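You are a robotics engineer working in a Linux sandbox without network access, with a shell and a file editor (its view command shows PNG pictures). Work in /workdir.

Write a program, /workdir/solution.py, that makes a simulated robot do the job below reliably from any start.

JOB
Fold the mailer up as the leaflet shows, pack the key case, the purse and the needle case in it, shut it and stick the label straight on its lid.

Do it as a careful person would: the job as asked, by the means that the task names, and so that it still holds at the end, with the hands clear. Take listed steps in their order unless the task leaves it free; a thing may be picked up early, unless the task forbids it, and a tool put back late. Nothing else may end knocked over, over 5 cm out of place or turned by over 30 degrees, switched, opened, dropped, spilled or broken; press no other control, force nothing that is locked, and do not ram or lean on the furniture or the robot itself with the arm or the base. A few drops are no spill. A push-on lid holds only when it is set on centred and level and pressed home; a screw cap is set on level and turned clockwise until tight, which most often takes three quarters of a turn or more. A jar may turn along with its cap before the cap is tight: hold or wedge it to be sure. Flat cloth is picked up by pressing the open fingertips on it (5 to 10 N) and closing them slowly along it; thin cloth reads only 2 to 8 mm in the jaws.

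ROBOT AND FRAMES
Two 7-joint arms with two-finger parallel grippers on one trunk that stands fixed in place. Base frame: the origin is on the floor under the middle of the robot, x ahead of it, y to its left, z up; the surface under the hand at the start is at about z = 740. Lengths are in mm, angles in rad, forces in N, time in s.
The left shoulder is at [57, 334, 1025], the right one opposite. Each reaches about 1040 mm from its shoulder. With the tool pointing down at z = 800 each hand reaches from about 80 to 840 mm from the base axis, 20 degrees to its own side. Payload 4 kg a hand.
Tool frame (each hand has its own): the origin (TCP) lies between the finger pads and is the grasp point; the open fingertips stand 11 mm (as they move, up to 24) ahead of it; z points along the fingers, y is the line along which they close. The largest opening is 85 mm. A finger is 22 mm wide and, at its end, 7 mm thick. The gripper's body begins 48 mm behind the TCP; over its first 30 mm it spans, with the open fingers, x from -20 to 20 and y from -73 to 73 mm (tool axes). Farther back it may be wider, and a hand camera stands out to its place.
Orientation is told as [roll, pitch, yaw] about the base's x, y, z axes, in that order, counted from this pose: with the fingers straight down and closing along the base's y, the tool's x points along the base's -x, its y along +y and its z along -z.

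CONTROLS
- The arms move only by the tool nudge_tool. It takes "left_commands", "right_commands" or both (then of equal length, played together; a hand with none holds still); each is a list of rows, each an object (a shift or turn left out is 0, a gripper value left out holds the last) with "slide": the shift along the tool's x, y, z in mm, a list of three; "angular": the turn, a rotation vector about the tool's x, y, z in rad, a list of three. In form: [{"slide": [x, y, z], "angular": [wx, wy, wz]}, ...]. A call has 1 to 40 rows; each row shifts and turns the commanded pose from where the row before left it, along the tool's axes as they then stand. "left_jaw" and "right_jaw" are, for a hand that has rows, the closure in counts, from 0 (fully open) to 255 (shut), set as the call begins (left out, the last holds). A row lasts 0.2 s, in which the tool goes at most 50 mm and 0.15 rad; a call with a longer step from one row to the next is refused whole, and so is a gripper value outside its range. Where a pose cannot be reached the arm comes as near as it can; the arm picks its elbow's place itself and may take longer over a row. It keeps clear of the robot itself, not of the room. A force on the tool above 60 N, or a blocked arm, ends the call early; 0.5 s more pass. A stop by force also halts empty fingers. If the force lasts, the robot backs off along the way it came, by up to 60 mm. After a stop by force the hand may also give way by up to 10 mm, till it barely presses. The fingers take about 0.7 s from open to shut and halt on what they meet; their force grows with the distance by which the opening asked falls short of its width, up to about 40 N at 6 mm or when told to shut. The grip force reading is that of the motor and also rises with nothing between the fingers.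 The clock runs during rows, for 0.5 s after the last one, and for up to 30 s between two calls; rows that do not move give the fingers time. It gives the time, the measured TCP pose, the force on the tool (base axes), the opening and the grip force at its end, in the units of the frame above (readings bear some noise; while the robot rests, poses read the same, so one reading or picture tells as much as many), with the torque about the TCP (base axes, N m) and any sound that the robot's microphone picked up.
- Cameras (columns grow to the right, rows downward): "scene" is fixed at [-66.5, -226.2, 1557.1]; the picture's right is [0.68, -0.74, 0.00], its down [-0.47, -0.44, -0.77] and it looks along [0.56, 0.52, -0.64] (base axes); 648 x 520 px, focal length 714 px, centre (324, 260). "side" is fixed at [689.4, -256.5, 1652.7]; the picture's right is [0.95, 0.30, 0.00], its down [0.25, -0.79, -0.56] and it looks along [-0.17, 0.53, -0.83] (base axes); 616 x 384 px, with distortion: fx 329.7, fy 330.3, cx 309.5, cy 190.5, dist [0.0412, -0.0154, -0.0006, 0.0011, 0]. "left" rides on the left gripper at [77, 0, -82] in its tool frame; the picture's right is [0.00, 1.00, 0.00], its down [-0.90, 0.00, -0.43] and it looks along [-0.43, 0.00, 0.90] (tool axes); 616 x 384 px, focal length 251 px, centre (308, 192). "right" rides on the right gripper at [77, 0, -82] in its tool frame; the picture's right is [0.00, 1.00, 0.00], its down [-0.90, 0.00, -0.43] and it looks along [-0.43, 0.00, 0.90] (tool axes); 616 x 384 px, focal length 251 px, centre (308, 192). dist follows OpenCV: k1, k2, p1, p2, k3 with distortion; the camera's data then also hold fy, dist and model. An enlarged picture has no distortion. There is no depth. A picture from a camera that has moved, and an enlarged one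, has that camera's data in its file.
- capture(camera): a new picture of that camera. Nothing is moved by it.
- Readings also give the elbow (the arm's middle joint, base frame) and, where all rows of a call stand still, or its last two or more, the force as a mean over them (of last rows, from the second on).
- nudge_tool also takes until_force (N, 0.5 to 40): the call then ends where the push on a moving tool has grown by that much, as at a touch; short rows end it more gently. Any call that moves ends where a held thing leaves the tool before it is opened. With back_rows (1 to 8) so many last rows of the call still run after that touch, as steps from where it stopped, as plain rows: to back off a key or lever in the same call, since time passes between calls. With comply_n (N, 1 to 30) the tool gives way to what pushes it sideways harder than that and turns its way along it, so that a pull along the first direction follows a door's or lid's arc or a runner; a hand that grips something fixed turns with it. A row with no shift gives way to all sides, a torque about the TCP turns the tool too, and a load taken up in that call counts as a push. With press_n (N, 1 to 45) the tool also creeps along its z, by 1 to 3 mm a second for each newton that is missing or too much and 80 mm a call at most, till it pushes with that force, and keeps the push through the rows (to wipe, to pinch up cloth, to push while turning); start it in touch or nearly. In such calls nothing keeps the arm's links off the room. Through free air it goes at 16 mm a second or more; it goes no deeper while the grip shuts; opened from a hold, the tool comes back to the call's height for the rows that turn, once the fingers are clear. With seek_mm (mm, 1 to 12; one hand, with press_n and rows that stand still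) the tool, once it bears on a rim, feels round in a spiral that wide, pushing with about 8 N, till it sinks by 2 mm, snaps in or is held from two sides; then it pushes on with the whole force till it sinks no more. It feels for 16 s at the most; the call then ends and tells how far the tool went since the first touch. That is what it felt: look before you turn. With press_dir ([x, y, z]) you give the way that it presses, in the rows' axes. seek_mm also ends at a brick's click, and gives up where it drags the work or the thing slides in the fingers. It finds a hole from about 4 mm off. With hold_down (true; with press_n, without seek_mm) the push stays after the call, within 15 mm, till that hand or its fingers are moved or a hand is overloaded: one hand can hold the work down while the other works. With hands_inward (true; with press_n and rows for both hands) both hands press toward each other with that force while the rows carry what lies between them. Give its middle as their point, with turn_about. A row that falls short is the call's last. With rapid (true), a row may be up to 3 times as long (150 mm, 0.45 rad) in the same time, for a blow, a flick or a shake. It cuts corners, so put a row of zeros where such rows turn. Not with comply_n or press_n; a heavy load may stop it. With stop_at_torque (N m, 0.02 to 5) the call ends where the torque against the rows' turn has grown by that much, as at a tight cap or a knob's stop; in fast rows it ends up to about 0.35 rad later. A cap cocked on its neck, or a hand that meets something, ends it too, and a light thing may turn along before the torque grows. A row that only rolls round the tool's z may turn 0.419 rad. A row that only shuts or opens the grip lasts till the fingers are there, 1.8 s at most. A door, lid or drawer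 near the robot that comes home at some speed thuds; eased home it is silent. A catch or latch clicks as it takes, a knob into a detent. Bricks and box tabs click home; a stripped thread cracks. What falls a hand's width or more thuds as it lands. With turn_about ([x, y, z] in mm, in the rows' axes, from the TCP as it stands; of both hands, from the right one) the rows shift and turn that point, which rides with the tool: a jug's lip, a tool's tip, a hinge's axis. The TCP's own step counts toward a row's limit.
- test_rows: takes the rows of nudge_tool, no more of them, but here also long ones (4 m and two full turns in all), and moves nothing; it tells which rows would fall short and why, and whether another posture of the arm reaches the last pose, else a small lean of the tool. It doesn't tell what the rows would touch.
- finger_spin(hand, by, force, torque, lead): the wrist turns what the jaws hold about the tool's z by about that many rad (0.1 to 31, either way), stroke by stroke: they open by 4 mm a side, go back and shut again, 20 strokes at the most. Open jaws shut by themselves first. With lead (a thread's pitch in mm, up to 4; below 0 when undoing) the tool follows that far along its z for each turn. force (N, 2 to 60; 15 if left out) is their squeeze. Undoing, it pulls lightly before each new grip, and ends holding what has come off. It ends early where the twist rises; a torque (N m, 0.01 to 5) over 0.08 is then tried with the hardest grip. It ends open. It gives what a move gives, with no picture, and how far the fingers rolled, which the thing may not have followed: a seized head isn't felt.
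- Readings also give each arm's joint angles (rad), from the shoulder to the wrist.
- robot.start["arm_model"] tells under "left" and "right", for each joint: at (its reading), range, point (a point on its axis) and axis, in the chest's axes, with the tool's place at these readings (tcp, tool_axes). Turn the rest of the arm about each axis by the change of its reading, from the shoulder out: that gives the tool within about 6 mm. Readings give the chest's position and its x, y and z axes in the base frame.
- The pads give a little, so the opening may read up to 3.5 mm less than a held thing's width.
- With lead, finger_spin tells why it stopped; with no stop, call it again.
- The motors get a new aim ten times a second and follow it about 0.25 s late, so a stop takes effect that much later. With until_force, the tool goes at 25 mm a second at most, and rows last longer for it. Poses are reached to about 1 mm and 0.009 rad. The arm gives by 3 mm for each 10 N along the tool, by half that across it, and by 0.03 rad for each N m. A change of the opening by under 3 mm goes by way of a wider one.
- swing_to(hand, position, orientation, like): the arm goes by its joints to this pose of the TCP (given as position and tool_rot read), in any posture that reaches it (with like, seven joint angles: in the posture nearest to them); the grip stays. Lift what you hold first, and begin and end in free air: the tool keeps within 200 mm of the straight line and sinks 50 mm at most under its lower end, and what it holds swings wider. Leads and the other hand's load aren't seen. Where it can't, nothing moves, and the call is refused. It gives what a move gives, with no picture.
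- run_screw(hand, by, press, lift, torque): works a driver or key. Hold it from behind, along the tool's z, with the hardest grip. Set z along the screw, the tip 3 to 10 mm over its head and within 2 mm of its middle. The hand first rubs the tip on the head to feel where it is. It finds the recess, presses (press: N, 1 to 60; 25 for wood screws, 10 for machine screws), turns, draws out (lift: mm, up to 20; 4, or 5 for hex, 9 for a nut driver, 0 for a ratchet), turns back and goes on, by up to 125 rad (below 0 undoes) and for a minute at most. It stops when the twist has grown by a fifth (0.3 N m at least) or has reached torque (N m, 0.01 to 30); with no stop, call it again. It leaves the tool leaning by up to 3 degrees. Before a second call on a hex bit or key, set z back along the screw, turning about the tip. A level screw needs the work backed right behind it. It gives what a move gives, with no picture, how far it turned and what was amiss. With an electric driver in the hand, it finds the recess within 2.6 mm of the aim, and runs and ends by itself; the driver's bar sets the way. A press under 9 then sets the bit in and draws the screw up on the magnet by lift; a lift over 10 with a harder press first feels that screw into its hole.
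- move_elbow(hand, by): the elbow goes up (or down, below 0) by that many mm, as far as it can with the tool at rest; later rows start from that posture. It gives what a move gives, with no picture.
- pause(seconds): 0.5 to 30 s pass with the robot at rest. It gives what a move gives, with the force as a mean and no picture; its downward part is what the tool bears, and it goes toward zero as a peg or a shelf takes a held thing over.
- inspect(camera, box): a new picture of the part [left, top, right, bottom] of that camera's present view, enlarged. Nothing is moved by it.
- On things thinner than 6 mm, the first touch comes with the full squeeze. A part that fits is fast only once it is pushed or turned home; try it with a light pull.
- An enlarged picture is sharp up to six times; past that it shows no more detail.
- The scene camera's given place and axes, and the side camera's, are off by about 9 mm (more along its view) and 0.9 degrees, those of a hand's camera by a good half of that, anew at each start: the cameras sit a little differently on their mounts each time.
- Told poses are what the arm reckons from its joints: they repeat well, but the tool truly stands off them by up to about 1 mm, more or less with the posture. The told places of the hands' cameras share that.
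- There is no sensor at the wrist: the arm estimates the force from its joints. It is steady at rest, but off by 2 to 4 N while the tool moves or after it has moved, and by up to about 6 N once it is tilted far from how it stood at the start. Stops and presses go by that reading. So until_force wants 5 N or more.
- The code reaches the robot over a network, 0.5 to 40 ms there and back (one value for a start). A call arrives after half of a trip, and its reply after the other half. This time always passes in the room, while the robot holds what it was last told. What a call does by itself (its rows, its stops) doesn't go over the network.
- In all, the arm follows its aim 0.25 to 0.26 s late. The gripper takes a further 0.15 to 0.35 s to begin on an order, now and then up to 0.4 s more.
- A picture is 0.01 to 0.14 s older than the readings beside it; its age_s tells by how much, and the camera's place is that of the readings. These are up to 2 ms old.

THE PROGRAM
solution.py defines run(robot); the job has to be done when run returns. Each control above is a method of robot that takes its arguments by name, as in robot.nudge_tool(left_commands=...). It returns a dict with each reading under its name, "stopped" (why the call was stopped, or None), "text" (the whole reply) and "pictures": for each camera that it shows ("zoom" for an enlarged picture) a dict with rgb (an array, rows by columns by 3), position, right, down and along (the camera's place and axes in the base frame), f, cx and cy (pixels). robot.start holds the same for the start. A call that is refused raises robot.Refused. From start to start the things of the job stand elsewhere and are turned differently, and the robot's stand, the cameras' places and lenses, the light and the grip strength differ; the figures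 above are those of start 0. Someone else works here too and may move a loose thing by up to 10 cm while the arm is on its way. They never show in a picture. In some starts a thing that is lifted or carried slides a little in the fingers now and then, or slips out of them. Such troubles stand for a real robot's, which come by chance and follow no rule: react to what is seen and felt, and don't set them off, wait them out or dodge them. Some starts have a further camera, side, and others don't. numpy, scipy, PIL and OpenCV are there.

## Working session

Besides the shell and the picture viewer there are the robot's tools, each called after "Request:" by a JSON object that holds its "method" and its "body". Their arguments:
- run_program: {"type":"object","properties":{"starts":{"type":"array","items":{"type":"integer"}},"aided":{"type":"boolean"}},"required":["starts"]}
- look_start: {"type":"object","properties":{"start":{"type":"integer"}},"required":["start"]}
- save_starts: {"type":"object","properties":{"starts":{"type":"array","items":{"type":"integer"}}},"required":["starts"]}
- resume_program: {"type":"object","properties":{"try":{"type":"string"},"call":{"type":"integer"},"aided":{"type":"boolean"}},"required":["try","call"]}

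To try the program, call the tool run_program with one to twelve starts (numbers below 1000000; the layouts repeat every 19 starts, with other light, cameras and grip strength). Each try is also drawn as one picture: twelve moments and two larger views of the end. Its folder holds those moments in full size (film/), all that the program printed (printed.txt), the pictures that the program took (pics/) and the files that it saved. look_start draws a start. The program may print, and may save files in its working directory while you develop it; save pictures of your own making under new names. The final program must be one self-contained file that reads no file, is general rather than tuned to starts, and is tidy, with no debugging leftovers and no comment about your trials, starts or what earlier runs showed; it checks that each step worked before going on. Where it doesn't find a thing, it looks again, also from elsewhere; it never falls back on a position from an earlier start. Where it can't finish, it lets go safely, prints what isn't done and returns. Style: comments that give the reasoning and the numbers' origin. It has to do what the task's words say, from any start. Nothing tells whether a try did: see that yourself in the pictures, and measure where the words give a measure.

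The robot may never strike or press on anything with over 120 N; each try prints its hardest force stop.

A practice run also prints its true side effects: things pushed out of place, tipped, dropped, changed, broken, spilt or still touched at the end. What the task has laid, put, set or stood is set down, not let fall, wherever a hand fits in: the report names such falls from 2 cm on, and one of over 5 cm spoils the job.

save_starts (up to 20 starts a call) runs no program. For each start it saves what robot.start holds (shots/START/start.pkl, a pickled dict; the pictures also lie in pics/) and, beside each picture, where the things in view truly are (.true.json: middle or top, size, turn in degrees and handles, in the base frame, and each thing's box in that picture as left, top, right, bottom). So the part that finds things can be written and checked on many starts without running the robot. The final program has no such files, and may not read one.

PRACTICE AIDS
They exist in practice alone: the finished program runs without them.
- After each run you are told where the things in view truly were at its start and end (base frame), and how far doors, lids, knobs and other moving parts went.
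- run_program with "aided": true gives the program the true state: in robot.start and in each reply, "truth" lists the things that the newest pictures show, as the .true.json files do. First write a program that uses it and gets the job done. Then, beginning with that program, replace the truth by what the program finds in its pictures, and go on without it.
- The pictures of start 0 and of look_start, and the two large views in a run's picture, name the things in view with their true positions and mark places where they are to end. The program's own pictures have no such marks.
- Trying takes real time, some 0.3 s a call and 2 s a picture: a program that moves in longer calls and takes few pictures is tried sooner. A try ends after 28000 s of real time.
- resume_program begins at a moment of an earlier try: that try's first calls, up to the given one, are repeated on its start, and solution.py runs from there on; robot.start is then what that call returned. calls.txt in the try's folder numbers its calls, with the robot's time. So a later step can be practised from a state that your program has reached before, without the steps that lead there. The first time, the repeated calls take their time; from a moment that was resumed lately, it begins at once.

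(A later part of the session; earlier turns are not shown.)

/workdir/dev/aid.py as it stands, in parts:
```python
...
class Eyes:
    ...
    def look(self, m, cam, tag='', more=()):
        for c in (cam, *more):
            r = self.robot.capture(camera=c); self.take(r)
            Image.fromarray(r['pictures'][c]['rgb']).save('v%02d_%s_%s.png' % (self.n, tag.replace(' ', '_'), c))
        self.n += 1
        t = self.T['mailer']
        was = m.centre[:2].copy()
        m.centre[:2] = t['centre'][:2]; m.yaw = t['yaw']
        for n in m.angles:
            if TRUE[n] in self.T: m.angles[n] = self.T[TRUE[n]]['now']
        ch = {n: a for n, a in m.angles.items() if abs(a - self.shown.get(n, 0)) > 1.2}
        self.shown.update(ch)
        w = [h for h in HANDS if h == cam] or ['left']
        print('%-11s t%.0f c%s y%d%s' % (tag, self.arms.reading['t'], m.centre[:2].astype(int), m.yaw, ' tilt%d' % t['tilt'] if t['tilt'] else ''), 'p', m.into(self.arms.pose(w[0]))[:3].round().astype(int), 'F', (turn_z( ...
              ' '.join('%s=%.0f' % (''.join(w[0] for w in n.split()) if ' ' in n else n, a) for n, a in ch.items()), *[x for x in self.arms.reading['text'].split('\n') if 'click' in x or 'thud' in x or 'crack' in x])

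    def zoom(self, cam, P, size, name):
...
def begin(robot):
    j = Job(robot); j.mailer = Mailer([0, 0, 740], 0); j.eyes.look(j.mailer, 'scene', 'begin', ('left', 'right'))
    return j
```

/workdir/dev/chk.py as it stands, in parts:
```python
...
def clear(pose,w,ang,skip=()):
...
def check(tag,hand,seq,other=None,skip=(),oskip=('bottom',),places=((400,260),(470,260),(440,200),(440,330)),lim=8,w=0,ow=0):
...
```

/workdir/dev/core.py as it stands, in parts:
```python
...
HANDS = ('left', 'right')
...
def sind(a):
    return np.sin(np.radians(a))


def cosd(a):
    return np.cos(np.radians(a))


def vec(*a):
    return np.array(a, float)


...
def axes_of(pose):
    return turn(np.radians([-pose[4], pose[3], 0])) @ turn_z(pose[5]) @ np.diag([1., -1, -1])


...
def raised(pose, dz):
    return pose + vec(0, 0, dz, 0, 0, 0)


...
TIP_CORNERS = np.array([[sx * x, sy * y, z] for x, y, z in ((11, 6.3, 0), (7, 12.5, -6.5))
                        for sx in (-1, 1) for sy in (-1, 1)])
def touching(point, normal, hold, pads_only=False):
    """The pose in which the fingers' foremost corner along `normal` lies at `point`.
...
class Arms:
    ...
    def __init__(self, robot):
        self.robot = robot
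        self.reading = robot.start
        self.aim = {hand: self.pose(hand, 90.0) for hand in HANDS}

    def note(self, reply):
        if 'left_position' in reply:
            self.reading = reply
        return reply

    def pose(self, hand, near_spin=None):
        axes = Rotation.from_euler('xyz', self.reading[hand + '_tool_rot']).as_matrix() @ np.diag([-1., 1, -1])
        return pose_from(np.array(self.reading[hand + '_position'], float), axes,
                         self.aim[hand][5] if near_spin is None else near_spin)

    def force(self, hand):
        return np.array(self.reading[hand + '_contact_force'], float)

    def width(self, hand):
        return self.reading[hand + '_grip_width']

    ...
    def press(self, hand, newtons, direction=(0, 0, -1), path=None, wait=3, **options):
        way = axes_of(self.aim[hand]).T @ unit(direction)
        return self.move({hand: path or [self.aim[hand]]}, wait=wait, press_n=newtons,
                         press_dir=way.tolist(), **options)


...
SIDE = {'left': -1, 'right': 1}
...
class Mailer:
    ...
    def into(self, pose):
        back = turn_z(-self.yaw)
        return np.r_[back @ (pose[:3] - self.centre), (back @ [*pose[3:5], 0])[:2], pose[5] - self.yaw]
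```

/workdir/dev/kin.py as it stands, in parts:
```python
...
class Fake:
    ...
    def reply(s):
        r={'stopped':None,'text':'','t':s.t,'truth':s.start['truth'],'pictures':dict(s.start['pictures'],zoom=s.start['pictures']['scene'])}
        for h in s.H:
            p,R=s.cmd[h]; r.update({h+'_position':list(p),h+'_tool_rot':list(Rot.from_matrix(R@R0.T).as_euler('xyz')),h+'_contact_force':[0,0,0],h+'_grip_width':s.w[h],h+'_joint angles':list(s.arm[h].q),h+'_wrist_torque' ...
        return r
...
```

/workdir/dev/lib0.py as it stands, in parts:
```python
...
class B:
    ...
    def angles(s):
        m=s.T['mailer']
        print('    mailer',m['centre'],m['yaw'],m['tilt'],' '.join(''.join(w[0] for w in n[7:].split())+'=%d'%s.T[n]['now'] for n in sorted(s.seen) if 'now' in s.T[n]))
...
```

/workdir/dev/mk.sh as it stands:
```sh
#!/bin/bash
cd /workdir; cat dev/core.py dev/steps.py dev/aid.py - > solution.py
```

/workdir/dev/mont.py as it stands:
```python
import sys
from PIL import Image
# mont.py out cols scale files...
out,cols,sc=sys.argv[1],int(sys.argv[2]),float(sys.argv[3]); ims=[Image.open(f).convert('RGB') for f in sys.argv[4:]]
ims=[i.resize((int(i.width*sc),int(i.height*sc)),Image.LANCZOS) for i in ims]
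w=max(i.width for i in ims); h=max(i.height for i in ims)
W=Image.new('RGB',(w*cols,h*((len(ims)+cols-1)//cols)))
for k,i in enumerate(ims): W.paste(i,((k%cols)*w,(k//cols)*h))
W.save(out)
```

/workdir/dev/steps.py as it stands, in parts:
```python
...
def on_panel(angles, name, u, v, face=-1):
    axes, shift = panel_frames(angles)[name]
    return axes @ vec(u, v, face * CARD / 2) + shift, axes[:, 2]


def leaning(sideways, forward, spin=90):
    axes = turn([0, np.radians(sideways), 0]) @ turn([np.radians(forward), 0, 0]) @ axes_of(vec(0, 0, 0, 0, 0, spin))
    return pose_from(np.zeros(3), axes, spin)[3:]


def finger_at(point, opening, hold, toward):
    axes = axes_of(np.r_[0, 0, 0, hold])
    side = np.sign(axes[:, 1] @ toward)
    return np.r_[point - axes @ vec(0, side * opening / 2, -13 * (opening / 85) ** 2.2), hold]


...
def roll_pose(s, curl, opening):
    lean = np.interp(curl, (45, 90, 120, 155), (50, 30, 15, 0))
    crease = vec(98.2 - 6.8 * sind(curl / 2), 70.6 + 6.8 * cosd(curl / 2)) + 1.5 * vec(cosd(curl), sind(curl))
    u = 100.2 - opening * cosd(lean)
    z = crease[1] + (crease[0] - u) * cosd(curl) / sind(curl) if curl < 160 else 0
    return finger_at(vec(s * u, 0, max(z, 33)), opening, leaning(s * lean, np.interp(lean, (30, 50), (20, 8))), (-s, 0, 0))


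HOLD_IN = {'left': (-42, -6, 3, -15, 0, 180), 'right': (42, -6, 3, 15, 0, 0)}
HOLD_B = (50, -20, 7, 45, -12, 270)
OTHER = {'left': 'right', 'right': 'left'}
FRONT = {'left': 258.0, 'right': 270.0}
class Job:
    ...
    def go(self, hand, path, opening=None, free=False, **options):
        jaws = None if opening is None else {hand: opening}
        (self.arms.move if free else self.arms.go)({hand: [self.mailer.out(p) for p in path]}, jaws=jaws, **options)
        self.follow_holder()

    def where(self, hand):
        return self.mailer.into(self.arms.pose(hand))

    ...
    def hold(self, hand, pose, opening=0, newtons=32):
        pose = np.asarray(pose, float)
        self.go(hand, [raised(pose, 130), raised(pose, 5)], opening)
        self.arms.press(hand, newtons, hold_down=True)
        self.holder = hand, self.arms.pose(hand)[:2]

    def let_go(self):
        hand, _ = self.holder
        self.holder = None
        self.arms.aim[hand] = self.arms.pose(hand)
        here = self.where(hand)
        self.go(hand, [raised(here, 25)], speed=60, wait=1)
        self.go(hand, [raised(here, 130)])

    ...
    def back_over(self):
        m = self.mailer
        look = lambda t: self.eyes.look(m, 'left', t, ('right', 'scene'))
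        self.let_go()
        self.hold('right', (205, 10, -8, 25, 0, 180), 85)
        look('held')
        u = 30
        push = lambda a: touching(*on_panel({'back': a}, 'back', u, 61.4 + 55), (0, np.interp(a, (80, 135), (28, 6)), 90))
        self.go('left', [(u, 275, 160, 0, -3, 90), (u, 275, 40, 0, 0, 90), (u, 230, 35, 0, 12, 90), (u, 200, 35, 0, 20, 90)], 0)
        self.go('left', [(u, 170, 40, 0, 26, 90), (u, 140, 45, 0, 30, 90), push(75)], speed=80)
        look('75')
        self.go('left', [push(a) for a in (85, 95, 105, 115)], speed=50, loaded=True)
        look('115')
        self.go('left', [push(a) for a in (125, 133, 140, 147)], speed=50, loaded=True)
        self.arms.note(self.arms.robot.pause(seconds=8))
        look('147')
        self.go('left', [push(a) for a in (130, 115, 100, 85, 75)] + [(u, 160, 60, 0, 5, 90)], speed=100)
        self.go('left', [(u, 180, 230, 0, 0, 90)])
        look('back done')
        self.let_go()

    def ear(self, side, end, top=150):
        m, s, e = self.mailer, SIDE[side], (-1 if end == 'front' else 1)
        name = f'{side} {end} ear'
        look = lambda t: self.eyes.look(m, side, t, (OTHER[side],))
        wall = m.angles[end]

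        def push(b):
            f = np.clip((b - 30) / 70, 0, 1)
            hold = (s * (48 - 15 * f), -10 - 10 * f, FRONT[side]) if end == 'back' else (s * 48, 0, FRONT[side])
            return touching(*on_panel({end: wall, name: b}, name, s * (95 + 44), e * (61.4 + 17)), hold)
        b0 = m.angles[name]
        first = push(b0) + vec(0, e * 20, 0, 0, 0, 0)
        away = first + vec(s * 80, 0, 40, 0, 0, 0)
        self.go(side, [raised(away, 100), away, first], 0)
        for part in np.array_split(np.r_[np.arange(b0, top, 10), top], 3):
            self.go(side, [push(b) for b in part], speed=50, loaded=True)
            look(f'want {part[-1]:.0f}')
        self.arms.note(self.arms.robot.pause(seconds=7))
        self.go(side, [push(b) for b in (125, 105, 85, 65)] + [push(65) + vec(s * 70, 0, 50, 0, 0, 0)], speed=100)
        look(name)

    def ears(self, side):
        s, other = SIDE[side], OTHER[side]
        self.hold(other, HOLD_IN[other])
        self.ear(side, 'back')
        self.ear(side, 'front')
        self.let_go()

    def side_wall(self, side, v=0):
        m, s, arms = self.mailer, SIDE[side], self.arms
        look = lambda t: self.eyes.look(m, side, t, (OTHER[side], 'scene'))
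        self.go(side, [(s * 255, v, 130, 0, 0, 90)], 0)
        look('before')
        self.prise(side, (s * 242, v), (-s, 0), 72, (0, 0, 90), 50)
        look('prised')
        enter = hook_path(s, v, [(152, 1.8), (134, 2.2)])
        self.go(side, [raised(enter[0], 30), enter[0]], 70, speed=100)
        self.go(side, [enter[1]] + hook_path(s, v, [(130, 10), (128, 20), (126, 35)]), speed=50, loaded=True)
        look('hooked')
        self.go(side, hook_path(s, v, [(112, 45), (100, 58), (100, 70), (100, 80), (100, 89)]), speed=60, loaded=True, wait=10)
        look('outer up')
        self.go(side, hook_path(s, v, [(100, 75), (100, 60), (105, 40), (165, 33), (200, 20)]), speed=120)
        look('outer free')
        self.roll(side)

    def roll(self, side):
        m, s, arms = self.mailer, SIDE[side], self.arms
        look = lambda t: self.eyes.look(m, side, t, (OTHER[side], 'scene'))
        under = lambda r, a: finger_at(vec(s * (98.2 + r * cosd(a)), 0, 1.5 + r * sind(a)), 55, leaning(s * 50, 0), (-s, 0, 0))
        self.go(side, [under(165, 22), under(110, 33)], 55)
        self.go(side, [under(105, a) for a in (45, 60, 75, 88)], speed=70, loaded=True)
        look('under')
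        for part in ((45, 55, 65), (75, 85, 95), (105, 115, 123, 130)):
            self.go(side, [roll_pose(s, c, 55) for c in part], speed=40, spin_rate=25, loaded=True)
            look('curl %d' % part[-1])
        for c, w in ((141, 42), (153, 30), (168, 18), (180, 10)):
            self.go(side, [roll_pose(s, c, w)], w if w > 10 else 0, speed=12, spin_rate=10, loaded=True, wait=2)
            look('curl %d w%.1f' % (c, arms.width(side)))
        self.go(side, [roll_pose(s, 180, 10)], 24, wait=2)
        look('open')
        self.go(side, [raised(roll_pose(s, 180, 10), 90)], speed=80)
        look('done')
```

```bash
cd /workdir; python3 - <<'EOF'
s=open('dev/steps.py').read()
s=s.replace("(-42, -6, 3, -15, 0, 180), 'right': (42, -6, 3, 15, 0, 0)","(-42, -3, 3, -15, 0, 180), 'right': (42, -3, 3, 15, 0, 0)")
s=s.replace("def leaning(",'''def above(pose, z):
    return raised(pose, max(0.0, z - pose[2] - (TIP_CORNERS @ axes_of(pose).T)[:, 2].min()))


def leaning(''',1)
s=s.replace("return touching(*on_panel({end: wall, name: b}, name, s * (95 + 44), e * (61.4 + 17)), hold)","return above(touching(*on_panel({end: wall, name: b}, name, s * (95 + 44), e * (61.4 + 17)), hold), 9)")
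s=s.replace("    def let_go(self):",'''    def park(self, hand, spin=None):
        here = self.mailer.into(self.arms.aim[hand])
        place = vec(SIDE[hand] * 240, -10, 170, SIDE[hand] * 10, 0, here[5])
        self.go(hand, [raised(here, max(0, 130 - here[2])), place], speed=240)
        if spin is not None:
            self.go(hand, [np.r_[place[:5], spin]], spin_rate=110)

    def let_go(self):''',1)
a=s.index("    def ears("); b=s.index("    def side_wall(")
s=s[:a]+'''    def ears(self, side):
        other = OTHER[side]
        self.park(side, FRONT[side])
        self.park(other, HOLD_IN[other][5])
        self.hold(other, HOLD_IN[other])
        self.ear(side, 'back')
        self.ear(side, 'front')

'''+s[b:]
s=s.replace("        self.go(side, [(s * 255, v, 130, 0, 0, 90)], 0)\n","        self.park(side, 90)\n        self.go(side, [(s * 255, v, 60, 0, 0, 90)], 0)\n")
s=s.replace("            look(f'want {part[-1]:.0f}')\n","            look(f'want {part[-1]:.0f}')\n")
open('dev/steps.py','w').write(s)
EOF
dev/mk.sh <<'EOF'
def run(robot):
    j=begin(robot); m=j.mailer
    m.angles['front']=87
    j.arms.aim['right']=j.arms.pose('right',180); j.arms.aim['left']=j.arms.pose('left',90)
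    j.go('left',[(-220,180,240,0,0,90)])
    j.ears('left')
    j.let_go()
    j.ears('right')
    j.eyes.zoom('scene',m.centre+[0,0,60],500,'a')
    j.side_wall('right')
    j.park('right')
    j.eyes.zoom('scene',m.centre+[0,0,60],500,'b')
EOF
```

```text
(no output)
```

Request:
{"method": "resume_program", "body": {"try": "027_start12", "call": 176, "aided": true}}

```text
start 12: the program ran to its end; ended at 490 s after 146 calls; force stops 0; side effects: or box is still touched; picture: runs/029_start12/film.png
truly, at the start (base frame, mm): mailer middle [516.0, 251.0, 741.0], turned -89.0 degrees; key case middle [454.0, 633.0, 748.0], turned 70.0 degrees; mailer inside top [520.0, 251.0, 743.0], turned -89.0 degrees; purse middle [682.0, 603.0, 749.0], turned 159.0 degrees; needle case middle [645.0, 478.0, 748.0], turned 106.0 degrees; label middle [651.0, 0.0, 815.0], turned -75.0 degrees; mailer right front ear middle [425.0, 126.0, 741.0], turned to -0.0 degrees (shut 90.0, open 0.0); mailer left inner wall middle [511.0, 459.0, 741.0], turned to 0.0 degrees (shut 90.0, open 0.0); mailer right wall top middle [521.0, 80.0, 741.0], turned to 0.0 degrees (shut 90.0, open 0.0); mailer right inner wall middle [521.0, 43.0, 741.0], turned to 0.0 degrees (shut 90.0, open 0.0); mailer right outer wall middle [520.0, 118.0, 741.0], turned to 0.0 degrees (shut 90.0, open 0.0); mailer left wall top middle [512.0, 421.0, 741.0], turned to 0.0 degrees (shut 90.0, open 0.0); mailer front wall middle [421.0, 248.0, 741.0], turned to 0.0 degrees (shut 90.0, open 0.0); mailer left outer wall middle [513.0, 384.0, 741.0], turned to 0.0 degrees (shut 90.0, open 0.0); mailer left front ear middle [419.0, 371.0, 741.0], turned to -0.0 degrees (shut 90.0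, open 0.0); mailer left back ear middle [608.0, 375.0, 741.0], turned to 0.0 degrees (shut 90.0, open 0.0)
truly, at the end (base frame, mm): mailer middle [463.0, 268.0, 741.0], turned -91.0 degrees; key case middle [454.0, 633.0, 748.0], turned 70.0 degrees; mailer inside top [467.0, 268.0, 743.0], turned -91.0 degrees; purse middle [682.0, 603.0, 749.0], turned 159.0 degrees; needle case middle [645.0, 478.0, 748.0], turned 106.0 degrees; label middle [651.0, 0.0, 815.0], turned -75.0 degrees; mailer left front ear middle [427.0, 365.0, 778.0], turned to 87.7 degrees (shut 90.0, open 0.0); mailer left back ear middle [504.0, 364.0, 779.0], turned to 87.0 degrees (shut 90.0, open 0.0); mailer front wall middle [397.0, 269.0, 776.0], turned to 83.6 degrees (shut 90.0, open 0.0); mailer back wall middle [530.0, 267.0, 776.0], turned to 81.0 degrees (shut 90.0, open 0.0); mailer left outer wall middle [466.0, 401.0, 742.0], turned to 0.1 degrees (shut 90.0, open 0.0); mailer left wall top middle [466.0, 439.0, 742.0], turned to -0.0 degrees (shut 90.0, open 0.0); mailer lid middle [544.0, 266.0, 869.0], turned to 0.7 degrees (shut 90.0, open 0.0); mailer right front ear middle [423.0, 173.0, 778.0], turned to 88.2 degrees (shut 90.0, open 0.0); mailer left lid wing middle [546.0, 379.0, 869.0], turned to 0.3 degrees (shut 90.0, open 0.0); mailer right back ear middle [500.0, 171.0, 779.0], turned to 87.6 degrees (shut 90.0, open 0.0)
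truly, parts that move: mailer right front ear turns from 90 (shut) to 0 (open) degrees: -0 at the start, -12.6 to 150 on the way, 88.2 at the end; mailer left inner wall turns from 90 (shut) to 0 (open) degrees: 0 at the start, 0 to 0 on the way, -0 at the end; mailer right wall top turns from 90 (shut) to 0 (open) degrees: 0 at the start, -0.7 to 53.8 on the way, 26.7 at the end; mailer right inner wall turns from 90 (shut) to 0 (open) degrees: 0 at the start, 0 to 125.1 on the way, 71.7 at the end; mailer right outer wall turns from 90 (shut) to 0 (open) degrees: 0 at the start, -0.1 to 90.9 on the way, 90.1 at the end; mailer left wall top turns from 90 (shut) to 0 (open) degrees: 0 at the start, 0 to 0 on the way, -0 at the end; mailer front wall turns from 90 (shut) to 0 (open) degrees: 0 at the start, 0 to 89.2 on the way, 83.6 at the end; mailer left outer wall turns from 90 (shut) to 0 (open) degrees: 0 at the start, 0 to 0.1 on the way, 0.1 at the end
 t312 c[460 267] y-91 p [ 29 181 230] F [0 3 1] back=82 flap=10 rfe=-13
want 50     t333 c[461 267] y-91 p [-132   38   17] F [-3  6  0] front=87 back=86 lfe=-13 lbe=49
want 100    t335 c[461 267] y-91 p [-95  19  18] F [-5  6  3] lbe=100
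want 150    t337 c[461 268] y-91 p [-60  32  18] F [-4  3  3] back=78 lbe=148
left back ear t347 c[461 268] y-91 p [-193   29   68] F [-1  2  1] lbe=87
want 37     t352 c[461 268] y-91 p [-138  -46   15] F [-3  3  0] front=89 lfe=34
want 97     t355 c[461 268] y-91 p [-96 -19  15] F [-5  4  1] lfe=96
want 150    t357 c[461 268] y-91 p [-64 -30  17] F [-3  5  2] front=83 lfe=148
left front ear t367 c[461 268] y-91 p [-193  -27   65] F [-4  3  1] lfe=88
want 50     t389 c[461 268] y-91 p [133  41  19] F [ 0  0 -1] back=83 rbe=47
want 110    t392 c[461 268] y-91 p [89 22 18] F [ 0  0 -2] back=81 rbe=109
want 150    t393 c[461 268] y-91 p [62 33 16] F [ 0 -1 -1] back=78 rbe=150
right back ear t404 c[461 268] y-91 p [193  31  69] F [ 0 -1 -1] back=76 rbe=88
want 38     t409 c[461 268] y-91 p [138 -47  17] F [-1 -2  0] front=87 rfe=36
want 98     t411 c[461 268] y-91 p [ 96 -19  18] F [ 1 -1 -1] rfe=96
want 150    t413 c[461 268] y-91 p [ 63 -30  17] F [-1  1  0] rfe=150
right front ear t423 c[462 268] y-91 p [193 -28  69] F [-3  1  0] front=84 rfe=88
before      t431 c[462 268] y-91 p [254   1  61] F [ 0  1 -1] 
prise [7.9 8.7 8.5] 12.6
prised      t444 c[462 269] y-91 p [261  -1  39] F [1 1 0] ri=14
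hooked      t450 c[462 269] y-91 p [171  -1  92] F [-1 -2 -1] ro=20 rt=8 ri=28
outer up    t455 c[462 269] y-91 p [ 70  -1 120] F [ 0 -1  0] ro=82 rt=6 ri=23
outer free  t459 c[462 269] y-91 p [256  -1  89] F [-2  1  0] rt=1 ri=16
under       t464 c[462 269] y-91 p [117  -1  81] F [-1 -1  0] ro=84 rt=3 ri=19
curl 65     t466 c[462 269] y-91 p [77  0 72] F [ 0 -1  2] ro=91 rt=16 ri=52 rfe=96 rbe=92
curl 95     t469 c[462 269] y-91 p [74  1 56] F [2 0 0] ri=84 rfe=94
curl 130    t472 c[463 269] y-91 p [73 -1 26] F [ 0  0 -1] ro=90 rt=13 ri=118 rfe=90 rbe=90
curl 141 w43.9 t475 c[463 269] y-91 p [78 -1 28] F [-4  1 -2] rt=25 ri=116
curl 153 w35.4 t477 c[463 268] y-91 p [82 -1 31] F [-7  3 -6] back=77 rt=34 ri=115
curl 168 w24.5 t480 c[463 268] y-91 p [87 -1 31] F [-9  3 -7] rt=43 ri=118
curl 180 w10.9 t482 c[463 268] y-91 p [94 -1 31] F [-5  0 -4] back=80 rt=54 ri=124
open        t485 c[463 268] y-91 p [93  0 34] F [-2  0  0] back=81 rt=46 ri=120
done        t488 c[463 268] y-91 p [ 97   1 121] F [ 1  0 -2] rt=27 ri=72 rfe=88 rbe=88
```

```bash
cd /workdir; tail -28 runs/029_start12/calls.txt | tr '\n' ';'; python3 dev/mont.py tmp/m.png 2 1 runs/029_start12/v*curl_130_right.png runs/029_start12/v*curl_180*_right.png runs/029_start12/v*curl_180*_left.png runs/029_start12/b.png
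```

```text
295 472.2 s capture;296 472.4 s capture;297 474.6 s nudge_tool;298 474.6 s capture;299 474.8 s capture;300 474.9 s capture;301 477.3 s nudge_tool;302 477.3 s capture;303 477.5 s capture;304 477.7 s capture;305 479.5 s nudge_tool;306 479.5 s capture;307 479.7 s capture;308 479.9 s capture;309 481.6 s nudge_tool;310 481.6 s capture;311 481.8 s capture;312 482.0 s capture;313 484.6 s nudge_tool;314 484.6 s capture;315 484.8 s capture;316 485.0 s capture;317 487.7 s nudge_tool;318 487.7 s capture;319 487.9 s capture;320 488.0 s capture;321 489.9 s nudge_tool;322 489.9 s inspect;
```

View /workdir/tmp/m.png

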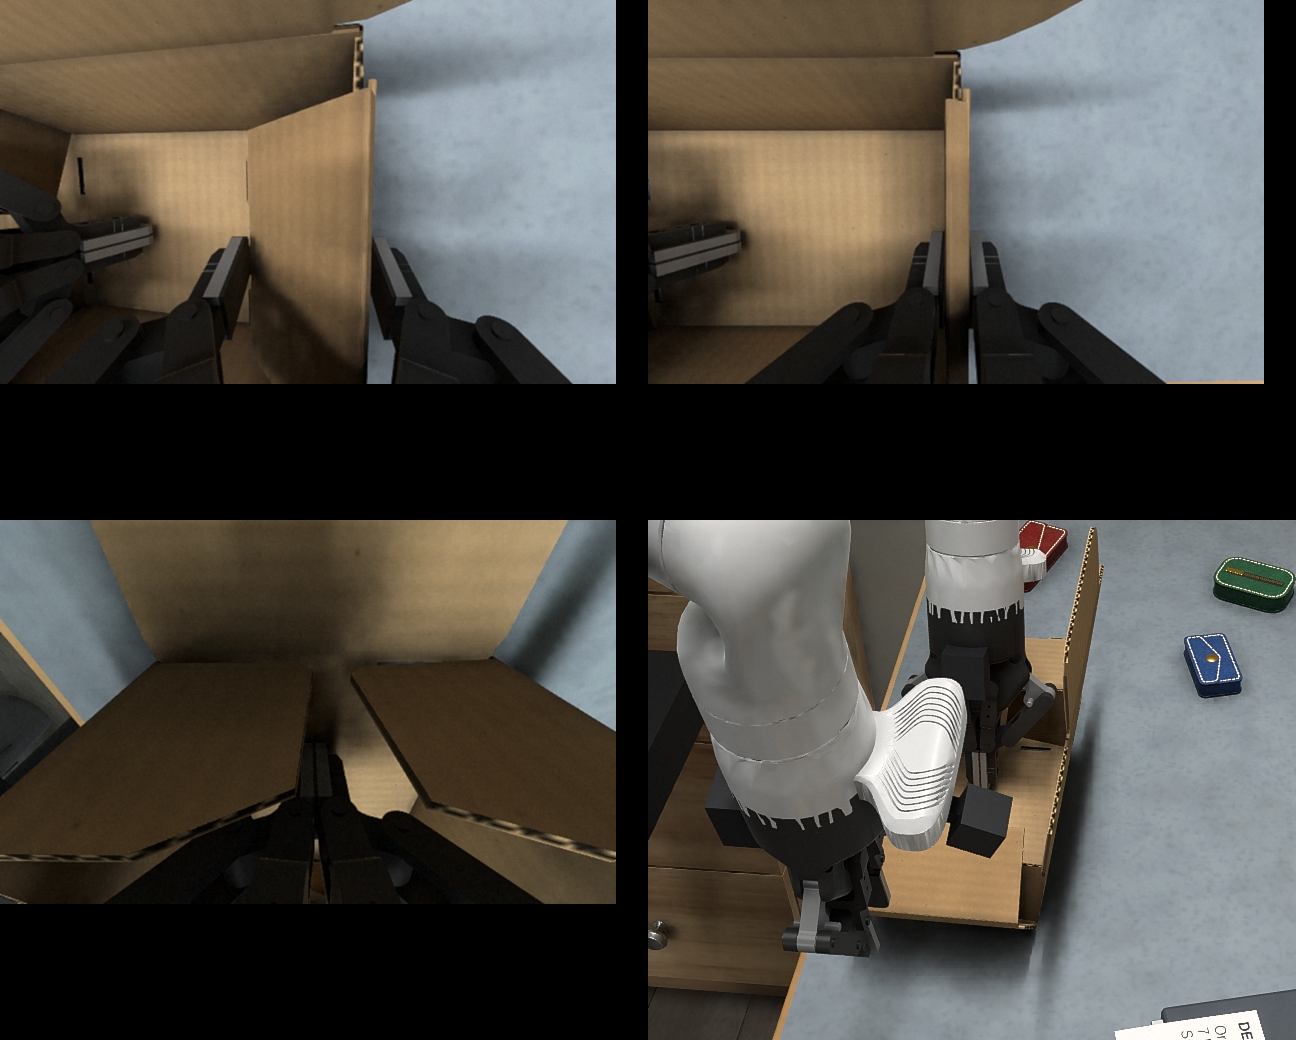

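```bash
cd /workdir; python3 - <<'EOF'
s=open('dev/aid.py').read()
s=s.replace("*[x for x in self.arms.reading['text'].split('\\n') if 'click' in x or 'thud' in x or 'crack' in x])","*self.arms.heard)\n        self.arms.heard.clear()")
open('dev/aid.py','w').write(s)
s=open('dev/core.py').read()
s=s.replace("        self.reading = robot.start\n","        self.reading = robot.start\n        self.heard = []\n")
s=s.replace("            self.reading = reply\n","            self.reading = reply\n        self.heard += re.findall(r'[^\\n]*(?:click|thud|crack|sound)[^\\n]*', reply['text'])\n")
open('dev/core.py','w').write(s)
EOF
dev/mk.sh <<'EOF'
def run(robot):
    j=begin(robot); m=j.mailer; arms=j.arms
    j.arms.aim['right']=j.arms.pose('right',0); j.arms.aim['left']=j.arms.pose('left',90)
    look=lambda t:j.eyes.look(m,'right',t)
    p=roll_pose(1,180,10)
    j.go('right',[p],13,wait=3,loaded=True); look('loose w%.1f'%arms.width('right'))
    for n in (10,18,28):
        arms.press('right',n,wait=8); look('press %d'%n)
    j.go('right',[j.where('right')],0,wait=3,loaded=True); look('pinch w%.1f'%arms.width('right'))
    j.go('right',[j.where('right')],24,wait=3); look('open')
    j.go('right',[raised(p,90)],speed=80); look('done')
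EOF
```

```text
(no output)
```

Request:
{"method": "resume_program", "body": {"try": "029_start12", "call": 309, "aided": true}}

```text
start 12: the program crashed; ended at 483 s after 4 calls; force stops 1, the hardest at 60 N; side effects: or box is still touched; or box right side is still touched; or box right inner is still touched; picture: runs/030_start12/film.png
truly, at the start (base frame, mm): mailer middle [516.0, 251.0, 741.0], turned -89.0 degrees; key case middle [454.0, 633.0, 748.0], turned 70.0 degrees; mailer inside top [520.0, 251.0, 743.0], turned -89.0 degrees; purse middle [682.0, 603.0, 749.0], turned 159.0 degrees; needle case middle [645.0, 478.0, 748.0], turned 106.0 degrees; label middle [651.0, 0.0, 815.0], turned -75.0 degrees; mailer right front ear middle [425.0, 126.0, 741.0], turned to -0.0 degrees (shut 90.0, open 0.0); mailer left inner wall middle [511.0, 459.0, 741.0], turned to 0.0 degrees (shut 90.0, open 0.0); mailer right wall top middle [521.0, 80.0, 741.0], turned to 0.0 degrees (shut 90.0, open 0.0); mailer right inner wall middle [521.0, 43.0, 741.0], turned to 0.0 degrees (shut 90.0, open 0.0); mailer right outer wall middle [520.0, 118.0, 741.0], turned to 0.0 degrees (shut 90.0, open 0.0); mailer left wall top middle [512.0, 421.0, 741.0], turned to 0.0 degrees (shut 90.0, open 0.0); mailer front wall middle [421.0, 248.0, 741.0], turned to 0.0 degrees (shut 90.0, open 0.0); mailer left outer wall middle [513.0, 384.0, 741.0], turned to 0.0 degrees (shut 90.0, open 0.0); mailer left front ear middle [419.0, 371.0, 741.0], turned to -0.0 degrees (shut 90.0, open 0.0); mailer left back ear middle [608.0, 375.0, 741.0], turned to 0.0 degrees (shut 90.0, open 0.0)
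truly, at the end (base frame, mm): mailer middle [463.0, 268.0, 741.0], turned -91.0 degrees; key case middle [454.0, 633.0, 748.0], turned 70.0 degrees; mailer inside top [467.0, 268.0, 743.0], turned -91.0 degrees; purse middle [682.0, 603.0, 749.0], turned 159.0 degrees; needle case middle [645.0, 478.0, 748.0], turned 106.0 degrees; label middle [651.0, 0.0, 815.0], turned -75.0 degrees; mailer right inner wall middle [462.0, 182.0, 782.0], turned to 122.9 degrees (shut 90.0, open 0.0); mailer right wall top middle [462.0, 172.0, 813.0], turned to 43.8 degrees (shut 90.0, open 0.0); mailer right outer wall middle [462.0, 169.0, 776.0], turned to 90.2 degrees (shut 90.0, open 0.0); mailer right front ear middle [424.0, 173.0, 778.0], turned to 89.8 degrees (shut 90.0, open 0.0); mailer right back ear middle [502.0, 172.0, 779.0], turned to 89.8 degrees (shut 90.0, open 0.0); mailer left front ear middle [427.0, 364.0, 778.0], turned to 87.6 degrees (shut 90.0, open 0.0); mailer left back ear middle [504.0, 363.0, 779.0], turned to 87.0 degrees (shut 90.0, open 0.0); mailer front wall middle [398.0, 268.0, 776.0], turned to 83.6 degrees (shut 90.0, open 0.0); mailer back wall middle [530.0, 267.0, 776.0], turned to 80.4 degrees (shut 90.0, open 0.0); mailer left outer wall middle [465.0, 401.0, 742.0], turned to 0.4 degrees (shut 90.0, open 0.0)
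truly, parts that move: mailer right front ear turns from 90 (shut) to 0 (open) degrees: -0 at the start, -12.6 to 150 on the way, 89.8 at the end; mailer left inner wall turns from 90 (shut) to 0 (open) degrees: 0 at the start, 0 to 0 on the way, -0 at the end; mailer right wall top turns from 90 (shut) to 0 (open) degrees: 0 at the start, -0.7 to 53.8 on the way, 43.8 at the end; mailer right inner wall turns from 90 (shut) to 0 (open) degrees: 0 at the start, 0 to 125.1 on the way, 122.9 at the end; mailer right outer wall turns from 90 (shut) to 0 (open) degrees: 0 at the start, -0.1 to 90.9 on the way, 90.2 at the end; mailer left wall top turns from 90 (shut) to 0 (open) degrees: 0 at the start, 0 to 0 on the way, -0 at the end; mailer front wall turns from 90 (shut) to 0 (open) degrees: 0 at the start, 0 to 89.2 on the way, 83.6 at the end; mailer left outer wall turns from 90 (shut) to 0 (open) degrees: 0 at the start, 0 to 0.4 on the way, 0.4 at the end
begin       t482 c[463 268] y-91 p [-42  -4   5] F [ 1  0 33] front=84 back=80 lfe=88 lbe=87 ro=90 rt=54 ri=124 rfe=90 rbe=90
   STOP stopped in row 4 (left hand): the force on the tool passed its limit at 60 N (the readings are from after the 
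Traceback (most recent call last):
  File "solution.py", line 575, in run
    j.go('right',[p],13,wait=3,loaded=True); look('loose w%.1f'%arms.width('right'))
    ~~~~^^^^^^^^^^^^^^^^^^^^^^^^^^^^^^^^^^^
  File "solution.py", line 305, in go
    (self.arms.move if free else self.arms.go)({hand: [self.mailer.out(p) for p in path]}, jaws=jaws, **options)
    ~~~~~~~~~~~~~~~~~~~~~~~~~~~~~~~~~~~~~~~~~~^^^^^^^^^^^^^^^^^^^^^^^^^^^^^^^^^^^^^^^^^^^^^^^^^^^^^^^^^^^^^^^^^^
  File "solution.py", line 173, in go
    raise Failed('a move was stopped: ' + stopped[:90])
<run_path>.Failed: a move was stopped: stopped in row 4 (left hand): the force on the tool passed its limit at 60 N (the readings
```

```bash
cd /workdir; dev/mk.sh <<'EOF'
def run(robot):
    j=begin(robot); m=j.mailer; arms=j.arms
    j.arms.aim['right']=j.arms.pose('right',0); j.arms.aim['left']=j.arms.pose('left',90)
    look=lambda t:j.eyes.look(m,'right',t)
    p=j.where('right')
    j.go('right',[raised(p,-2)],14.5,wait=3,loaded=True,free=True); look('loose w%.1f'%arms.width('right')); print(arms.force('left'))
    for n in (10,18,28):
        arms.press('right',n,wait=8); look('press %d'%n)
    j.go('right',[raised(j.where('right'),-2)],0,wait=3,loaded=True,free=True); look('pinch w%.1f'%arms.width('right'))
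    j.go('right',[arms.mailer_aim] if 0 else [m.into(arms.aim['right'])],24,wait=3,free=True); look('open')
    j.go('right',[raised(p,90)],speed=80); look('done')
EOF
```

```text
(no output)
```

Request:
{"method": "resume_program", "body": {"try": "029_start12", "call": 309, "aided": true}}

```text
start 12: the program ran to its end; ended at 499 s after 17 calls; force stops 0; side effects: or box is still touched; picture: runs/031_start12/film.png
truly, at the start (base frame, mm): mailer middle [516.0, 251.0, 741.0], turned -89.0 degrees; key case middle [454.0, 633.0, 748.0], turned 70.0 degrees; mailer inside top [520.0, 251.0, 743.0], turned -89.0 degrees; purse middle [682.0, 603.0, 749.0], turned 159.0 degrees; needle case middle [645.0, 478.0, 748.0], turned 106.0 degrees; label middle [651.0, 0.0, 815.0], turned -75.0 degrees; mailer right front ear middle [425.0, 126.0, 741.0], turned to -0.0 degrees (shut 90.0, open 0.0); mailer left inner wall middle [511.0, 459.0, 741.0], turned to 0.0 degrees (shut 90.0, open 0.0); mailer right wall top middle [521.0, 80.0, 741.0], turned to 0.0 degrees (shut 90.0, open 0.0); mailer right inner wall middle [521.0, 43.0, 741.0], turned to 0.0 degrees (shut 90.0, open 0.0); mailer right outer wall middle [520.0, 118.0, 741.0], turned to 0.0 degrees (shut 90.0, open 0.0); mailer left wall top middle [512.0, 421.0, 741.0], turned to 0.0 degrees (shut 90.0, open 0.0); mailer front wall middle [421.0, 248.0, 741.0], turned to 0.0 degrees (shut 90.0, open 0.0); mailer left outer wall middle [513.0, 384.0, 741.0], turned to 0.0 degrees (shut 90.0, open 0.0); mailer left front ear middle [419.0, 371.0, 741.0], turned to -0.0 degrees (shut 90.0, open 0.0); mailer left back ear middle [608.0, 375.0, 741.0], turned to 0.0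 degrees (shut 90.0, open 0.0)
truly, at the end (base frame, mm): mailer middle [463.0, 268.0, 741.0], turned -91.0 degrees; key case middle [454.0, 633.0, 748.0], turned 70.0 degrees; mailer inside top [467.0, 268.0, 743.0], turned -91.0 degrees; purse middle [682.0, 603.0, 749.0], turned 159.0 degrees; needle case middle [645.0, 478.0, 748.0], turned 106.0 degrees; label middle [651.0, 0.0, 815.0], turned -75.0 degrees; mailer right inner wall middle [461.0, 159.0, 812.0], turned to 72.7 degrees (shut 90.0, open 0.0); mailer left front ear middle [427.0, 365.0, 777.0], turned to 87.6 degrees (shut 90.0, open 0.0); mailer left back ear middle [503.0, 364.0, 778.0], turned to 87.0 degrees (shut 90.0, open 0.0); mailer right wall top middle [460.0, 127.0, 799.0], turned to 38.9 degrees (shut 90.0, open 0.0); mailer front wall middle [398.0, 269.0, 776.0], turned to 83.7 degrees (shut 90.0, open 0.0); mailer back wall middle [529.0, 267.0, 776.0], turned to 82.5 degrees (shut 90.0, open 0.0); mailer right front ear middle [423.0, 173.0, 777.0], turned to 88.2 degrees (shut 90.0, open 0.0); mailer left outer wall middle [466.0, 401.0, 742.0], turned to 0.1 degrees (shut 90.0, open 0.0); mailer right lid wing middle [538.0, 154.0, 870.0], turned to 0.3 degrees (shut 90.0, open 0.0); mailer right outer wall middle [461.0, 148.0, 769.0], turned to 51.4 degrees (shut 90.0, open 0.0)
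truly, parts that move: mailer right front ear turns from 90 (shut) to 0 (open) degrees: -0 at the start, -0 to 88.2 on the way, 88.2 at the end; mailer left inner wall turns from 90 (shut) to 0 (open) degrees: 0 at the start, 0 to 0 on the way, 0 at the end; mailer right wall top turns from 90 (shut) to 0 (open) degrees: 0 at the start, 0 to 70.1 on the way, 38.9 at the end; mailer right inner wall turns from 90 (shut) to 0 (open) degrees: 0 at the start, 0 to 125.1 on the way, 72.7 at the end; mailer right outer wall turns from 90 (shut) to 0 (open) degrees: 0 at the start, 0 to 90.5 on the way, 51.4 at the end; mailer left wall top turns from 90 (shut) to 0 (open) degrees: 0 at the start, 0 to 0 on the way, -0 at the end; mailer front wall turns from 90 (shut) to 0 (open) degrees: 0 at the start, 0 to 83.8 on the way, 83.7 at the end; mailer left outer wall turns from 90 (shut) to 0 (open) degrees: 0 at the start, 0 to 0.1 on the way, 0.1 at the end
begin       t482 c[463 268] y-91 p [-42  -4   5] F [ 1  0 33] front=84 back=80 lfe=88 lbe=87 ro=90 rt=54 ri=124 rbe=90
loose w15.0 t484 c[463 268] y-91 p [92 -1 33] F [-4  0  1] back=81 rt=48
[-0.9 -1.2 32.8]
press 10    t487 c[463 268] y-91 p [94  1 14] F [-1  0  1] rt=53 ri=122
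press 18    t489 c[463 268] y-91 p [93  1 10] F [ 2 -2 17] back=82 rt=62 ri=114
press 28    t492 c[463 268] y-91 p [92  1  9] F [ 5 -6 28] rt=70 ri=106
pinch w9.2  t493 c[463 268] y-91 p [95  1  9] F [ 8 -7 33] ri=110
open        t496 c[463 268] y-91 p [95  1 10] F [1 0 1] rt=64
done        t499 c[463 268] y-91 p [94 -3 97] F [ 2  0 -2] ro=51 rt=39 ri=73 rfe=88
```

```bash
cd /workdir
python3 - <<'EOF'
s=open('dev/steps.py').read()
s=s.replace("for a in (125, 133, 140, 147)]","for a in (125, 133, 140, 147, 153)]")
s=s.replace("""        for part in np.array_split(np.r_[np.arange(b0, top, 10), top], 3):
            self.go(side, [push(b) for b in part], speed=50, loaded=True)
            look(f'want {part[-1]:.0f}')
""","""        self.go(side, [push(b) for b in np.r_[np.arange(b0, top, 12), top]], speed=60, loaded=True)
""")
s=s.replace("    def side_wall(",'''    def true_wall(self, side, end, angle):
        m, s, e = self.mailer, SIDE[side], (-1 if end == 'front' else 1)
        push = lambda a: touching(*on_panel({end: a}, end, s * 78, e * (61.4 + 52)), (s * 50, e * 8, FRONT[side]))
        first = push(68)
        away = first + vec(s * 110, 0, 20, 0, 0, 0)
        self.go(side, [away, first])
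        self.go(side, [push(80), push(angle)], speed=40, loaded=True, wait=1)
        self.eyes.look(m, side, 'true ' + end, (OTHER[side],))
        self.go(side, [first, away], speed=150)

    def side_wall(''',1)
a=s.index("    def roll(")
s=s[:a]+'''    def roll(self, side):
        m, s, arms = self.mailer, SIDE[side], self.arms
        look = lambda t: self.eyes.look(m, side, t)
        under = lambda r, a: finger_at(vec(s * (98.2 + r * cosd(a)), 0, 1.5 + r * sind(a)), 55, leaning(s * 50, 0), (-s, 0, 0))
        self.go(side, [under(165, 22), under(110, 33)], 55)
        self.go(side, [under(105, a) for a in (45, 60, 75, 88)], speed=70, loaded=True)
        look('under')
        self.go(side, [roll_pose(s, c, 55) for c in (45, 55, 65, 75, 85, 95, 105, 115, 123, 130)], speed=40, spin_rate=25, loaded=True)
        look('curl')
        for c, w in ((141, 42), (153, 30), (168, 18), (180, 12)):
            self.go(side, [raised(roll_pose(s, c, w), 0)], w, speed=12, spin_rate=10, loaded=True, wait=1)
        look('w%.1f' % arms.width(side))
        self.go(side, [raised(roll_pose(s, 180, 12), -15)], speed=40, loaded=True)
        for n in (15, 28):
            arms.press(side, n, wait=6)
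            look('press %d' % n)
        self.go(side, [raised(self.where(side), -3)], 0, wait=2, loaded=True)
        look('pinch w%.1f' % arms.width(side))
        self.go(side, [m.into(arms.aim[side])], 24, wait=2)
        look('open')
        self.go(side, [raised(roll_pose(s, 180, 10), 90)], speed=80)
        self.eyes.look(m, side, 'done', ('scene',))
'''
s=s.replace("look = lambda t: self.eyes.look(m, side, t, (OTHER[side], 'scene'))","look = lambda t: self.eyes.look(m, side, t)")
s=s.replace("look = lambda t: self.eyes.look(m, side, t, (OTHER[side],))","look = lambda t: self.eyes.look(m, side, t)")
s=s.replace("look = lambda t: self.eyes.look(m, 'left', t, ('right', 'scene'))","look = lambda t: self.eyes.look(m, 'right', t)")
open('dev/steps.py','w').write(s)
EOF
cat > tmp/c2.py <<'EOF'
import sys; sys.path[:0]=['/workdir/dev']
from chk import *
exec(open('dev/steps.py').read())
P=((420,260),(470,260),(440,200),(440,330),(460,300))
for side in HANDS:
    s=SIDE[side]; o=OTHER[side]; H=np.array(HOLD_IN[o],float)
    A={'front':89,'back':90,'lid':1,'flap':10,**{f'{a} {b} ear':88 for a in HANDS for b in('front','back')}}
    for end,e in(('front',-1),('back',1)):
        push = lambda a: touching(*on_panel({end: a}, end, s * 78, e * (61.4 + 52)), (s * 50, e * 8, FRONT[side]))
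        f=push(68)
        check(side+' true '+end,side,[(f+vec(s*110,0,20,0,0,0),{**A,end:76}),(f,{**A,end:76}),(push(80),{**A,end:80}),(push(89),{**A,end:89})],other=H,skip=(end,),places=P,lim=8)
    C=lambda a,c:{**A,f'{side} outer':a,f'{side} top':c/3,f'{side} inner':c*2/3}
    sk=tuple(f'{side} {n}' for n in('outer','top','inner'))
    cw=[(c,55) for c in(45,55,65,75,85,95,105,115,123,130)]+[(143,42),(155,30),(170,18),(180,10)]
    check(side+' roll',side,[(roll_pose(s,c,w),C(90,c),w) for c,w in cw]+[(raised(roll_pose(s,180,10),-24),C(90,180),12)],other=H,skip=sk,places=P,lim=8)
EOF
python3 tmp/c2.py
```

```text
left true front -> left front ear:0(pad@2.0) O:front:5(link2@3.0) O:lid:0(link2@0.0) O:flap:7(wrist@0.0) O:right wing:7(link2@0.0)
left true back -> lid:2(backing@2.0) left back ear:0(pad@2.0) left wing:-8(link2@0.7) O:front:5(link2@0.0) O:lid:2(link2@3.0)
left roll -> bottom:2(pad@14.0) left outer:0(link1@13.5) left top:-1(palm@14.0) left inner:-1(palm@14.0) left front ear:0(pad@2.0) left back ear:2(pad@13.0) left wing:5(camera@3.0) O:front:5(link2@0.0) O:lid:0(link2@0.0) O:flap:7(wrist@0.0) O:right wing:7(link2@0.0)
right true front -> right front ear:0(pad@2.0) O:front:5(link2@3.0) O:lid:0(link2@0.0) O:flap:7(wrist@0.0) O:left wing:7(link2@0.0)
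right true back -> lid:2(pad@3.0) right back ear:0(pad@2.0) right wing:-6(knuckle@2.0) O:front:5(link2@0.0) O:lid:2(link2@3.0)
right roll -> bottom:2(pad@14.0) right outer:0(link1@13.5) right top:-1(palm@14.0) right inner:-1(palm@14.0) right front ear:0(pad@2.0) right back ear:2(pad@13.0) right wing:5(camera@3.0) O:front:5(link2@0.0) O:lid:0(link2@0.0) O:flap:7(wrist@0.0) O:left wing:7(link2@0.0)
```

```bash
cd /workdir; sed -i "s/(-42, -3, 3, -15, 0, 180), 'right': (42, -3, 3, 15, 0, 0)/(-42, -5, 3, -15, 0, 180), 'right': (42, -5, 3, 15, 0, 0)/" dev/steps.py
sed -i 's/s \* 78, e \* (61.4 + 52)), (s \* 50, e \* 8, FRONT\[side\]))/s * 76, e * (61.4 + 48)), (s * 52, e * 17, FRONT[side]))/' dev/steps.py tmp/c2.py; sed -i "s/'front':89,'back':90/'front':88,'back':88/; s/end:89/end:88/; s/push(89)/push(88)/" tmp/c2.py; python3 tmp/c2.py | grep true
```

```text
left true front -> left front ear:3(pad@2.0) O:front:5(link2@3.0) O:lid:5(link2@0.0)
left true back -> lid:6(backing@2.0) left back ear:4(pad@2.0) left wing:-2(link2@0.7) O:front:5(link2@3.0) O:lid:5(link2@3.0)
right true front -> right front ear:3(pad@2.0) O:front:5(link2@3.0) O:lid:5(link2@0.0) | REACH right (440, 200) @0.0..0.1 7mm J[4, 7]
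right true back -> lid:5(pad@2.0) right back ear:3(pad@2.0) right wing:0(knuckle@2.0) O:front:5(link2@3.0) O:lid:5(link2@3.0)
```

```bash
cd /workdir; sed -i "s/(s \* 52, e \* 17, FRONT\[side\]))/(s * 52, 22 if e > 0 else -6, FRONT[side]))/; s/first = push(68)/first = push(62)/; s/away = first + vec(s \* 110, 0, 20, 0, 0, 0)/away = first + vec(s * 100, 0, 20, 0, 0, 0)/" dev/steps.py
dev/mk.sh <<'EOF'
def run(robot):
    j=begin(robot); m=j.mailer
    j.holder='right',j.arms.pose('right')[:2]
    j.arms.aim['right']=j.arms.pose('right',180); j.arms.aim['left']=j.arms.pose('left',90)
    j.go('left', [raised(j.where('left'), 40), (30, 255, 245, 0, -12, 90)])
    j.back_over()
    j.go('left',[(-220,180,240,0,0,90)])
    j.ears('left')
    j.let_go()
    j.ears('right')
    j.true_wall('right','front',89)
    j.true_wall('right','back',89)
    j.eyes.look(m,'scene','trued',('left','right'))
    j.side_wall('right')
    j.park('right')
    j.eyes.zoom('scene',m.centre+[0,0,60],500,'b')
EOF
```

```text
(no output)
```

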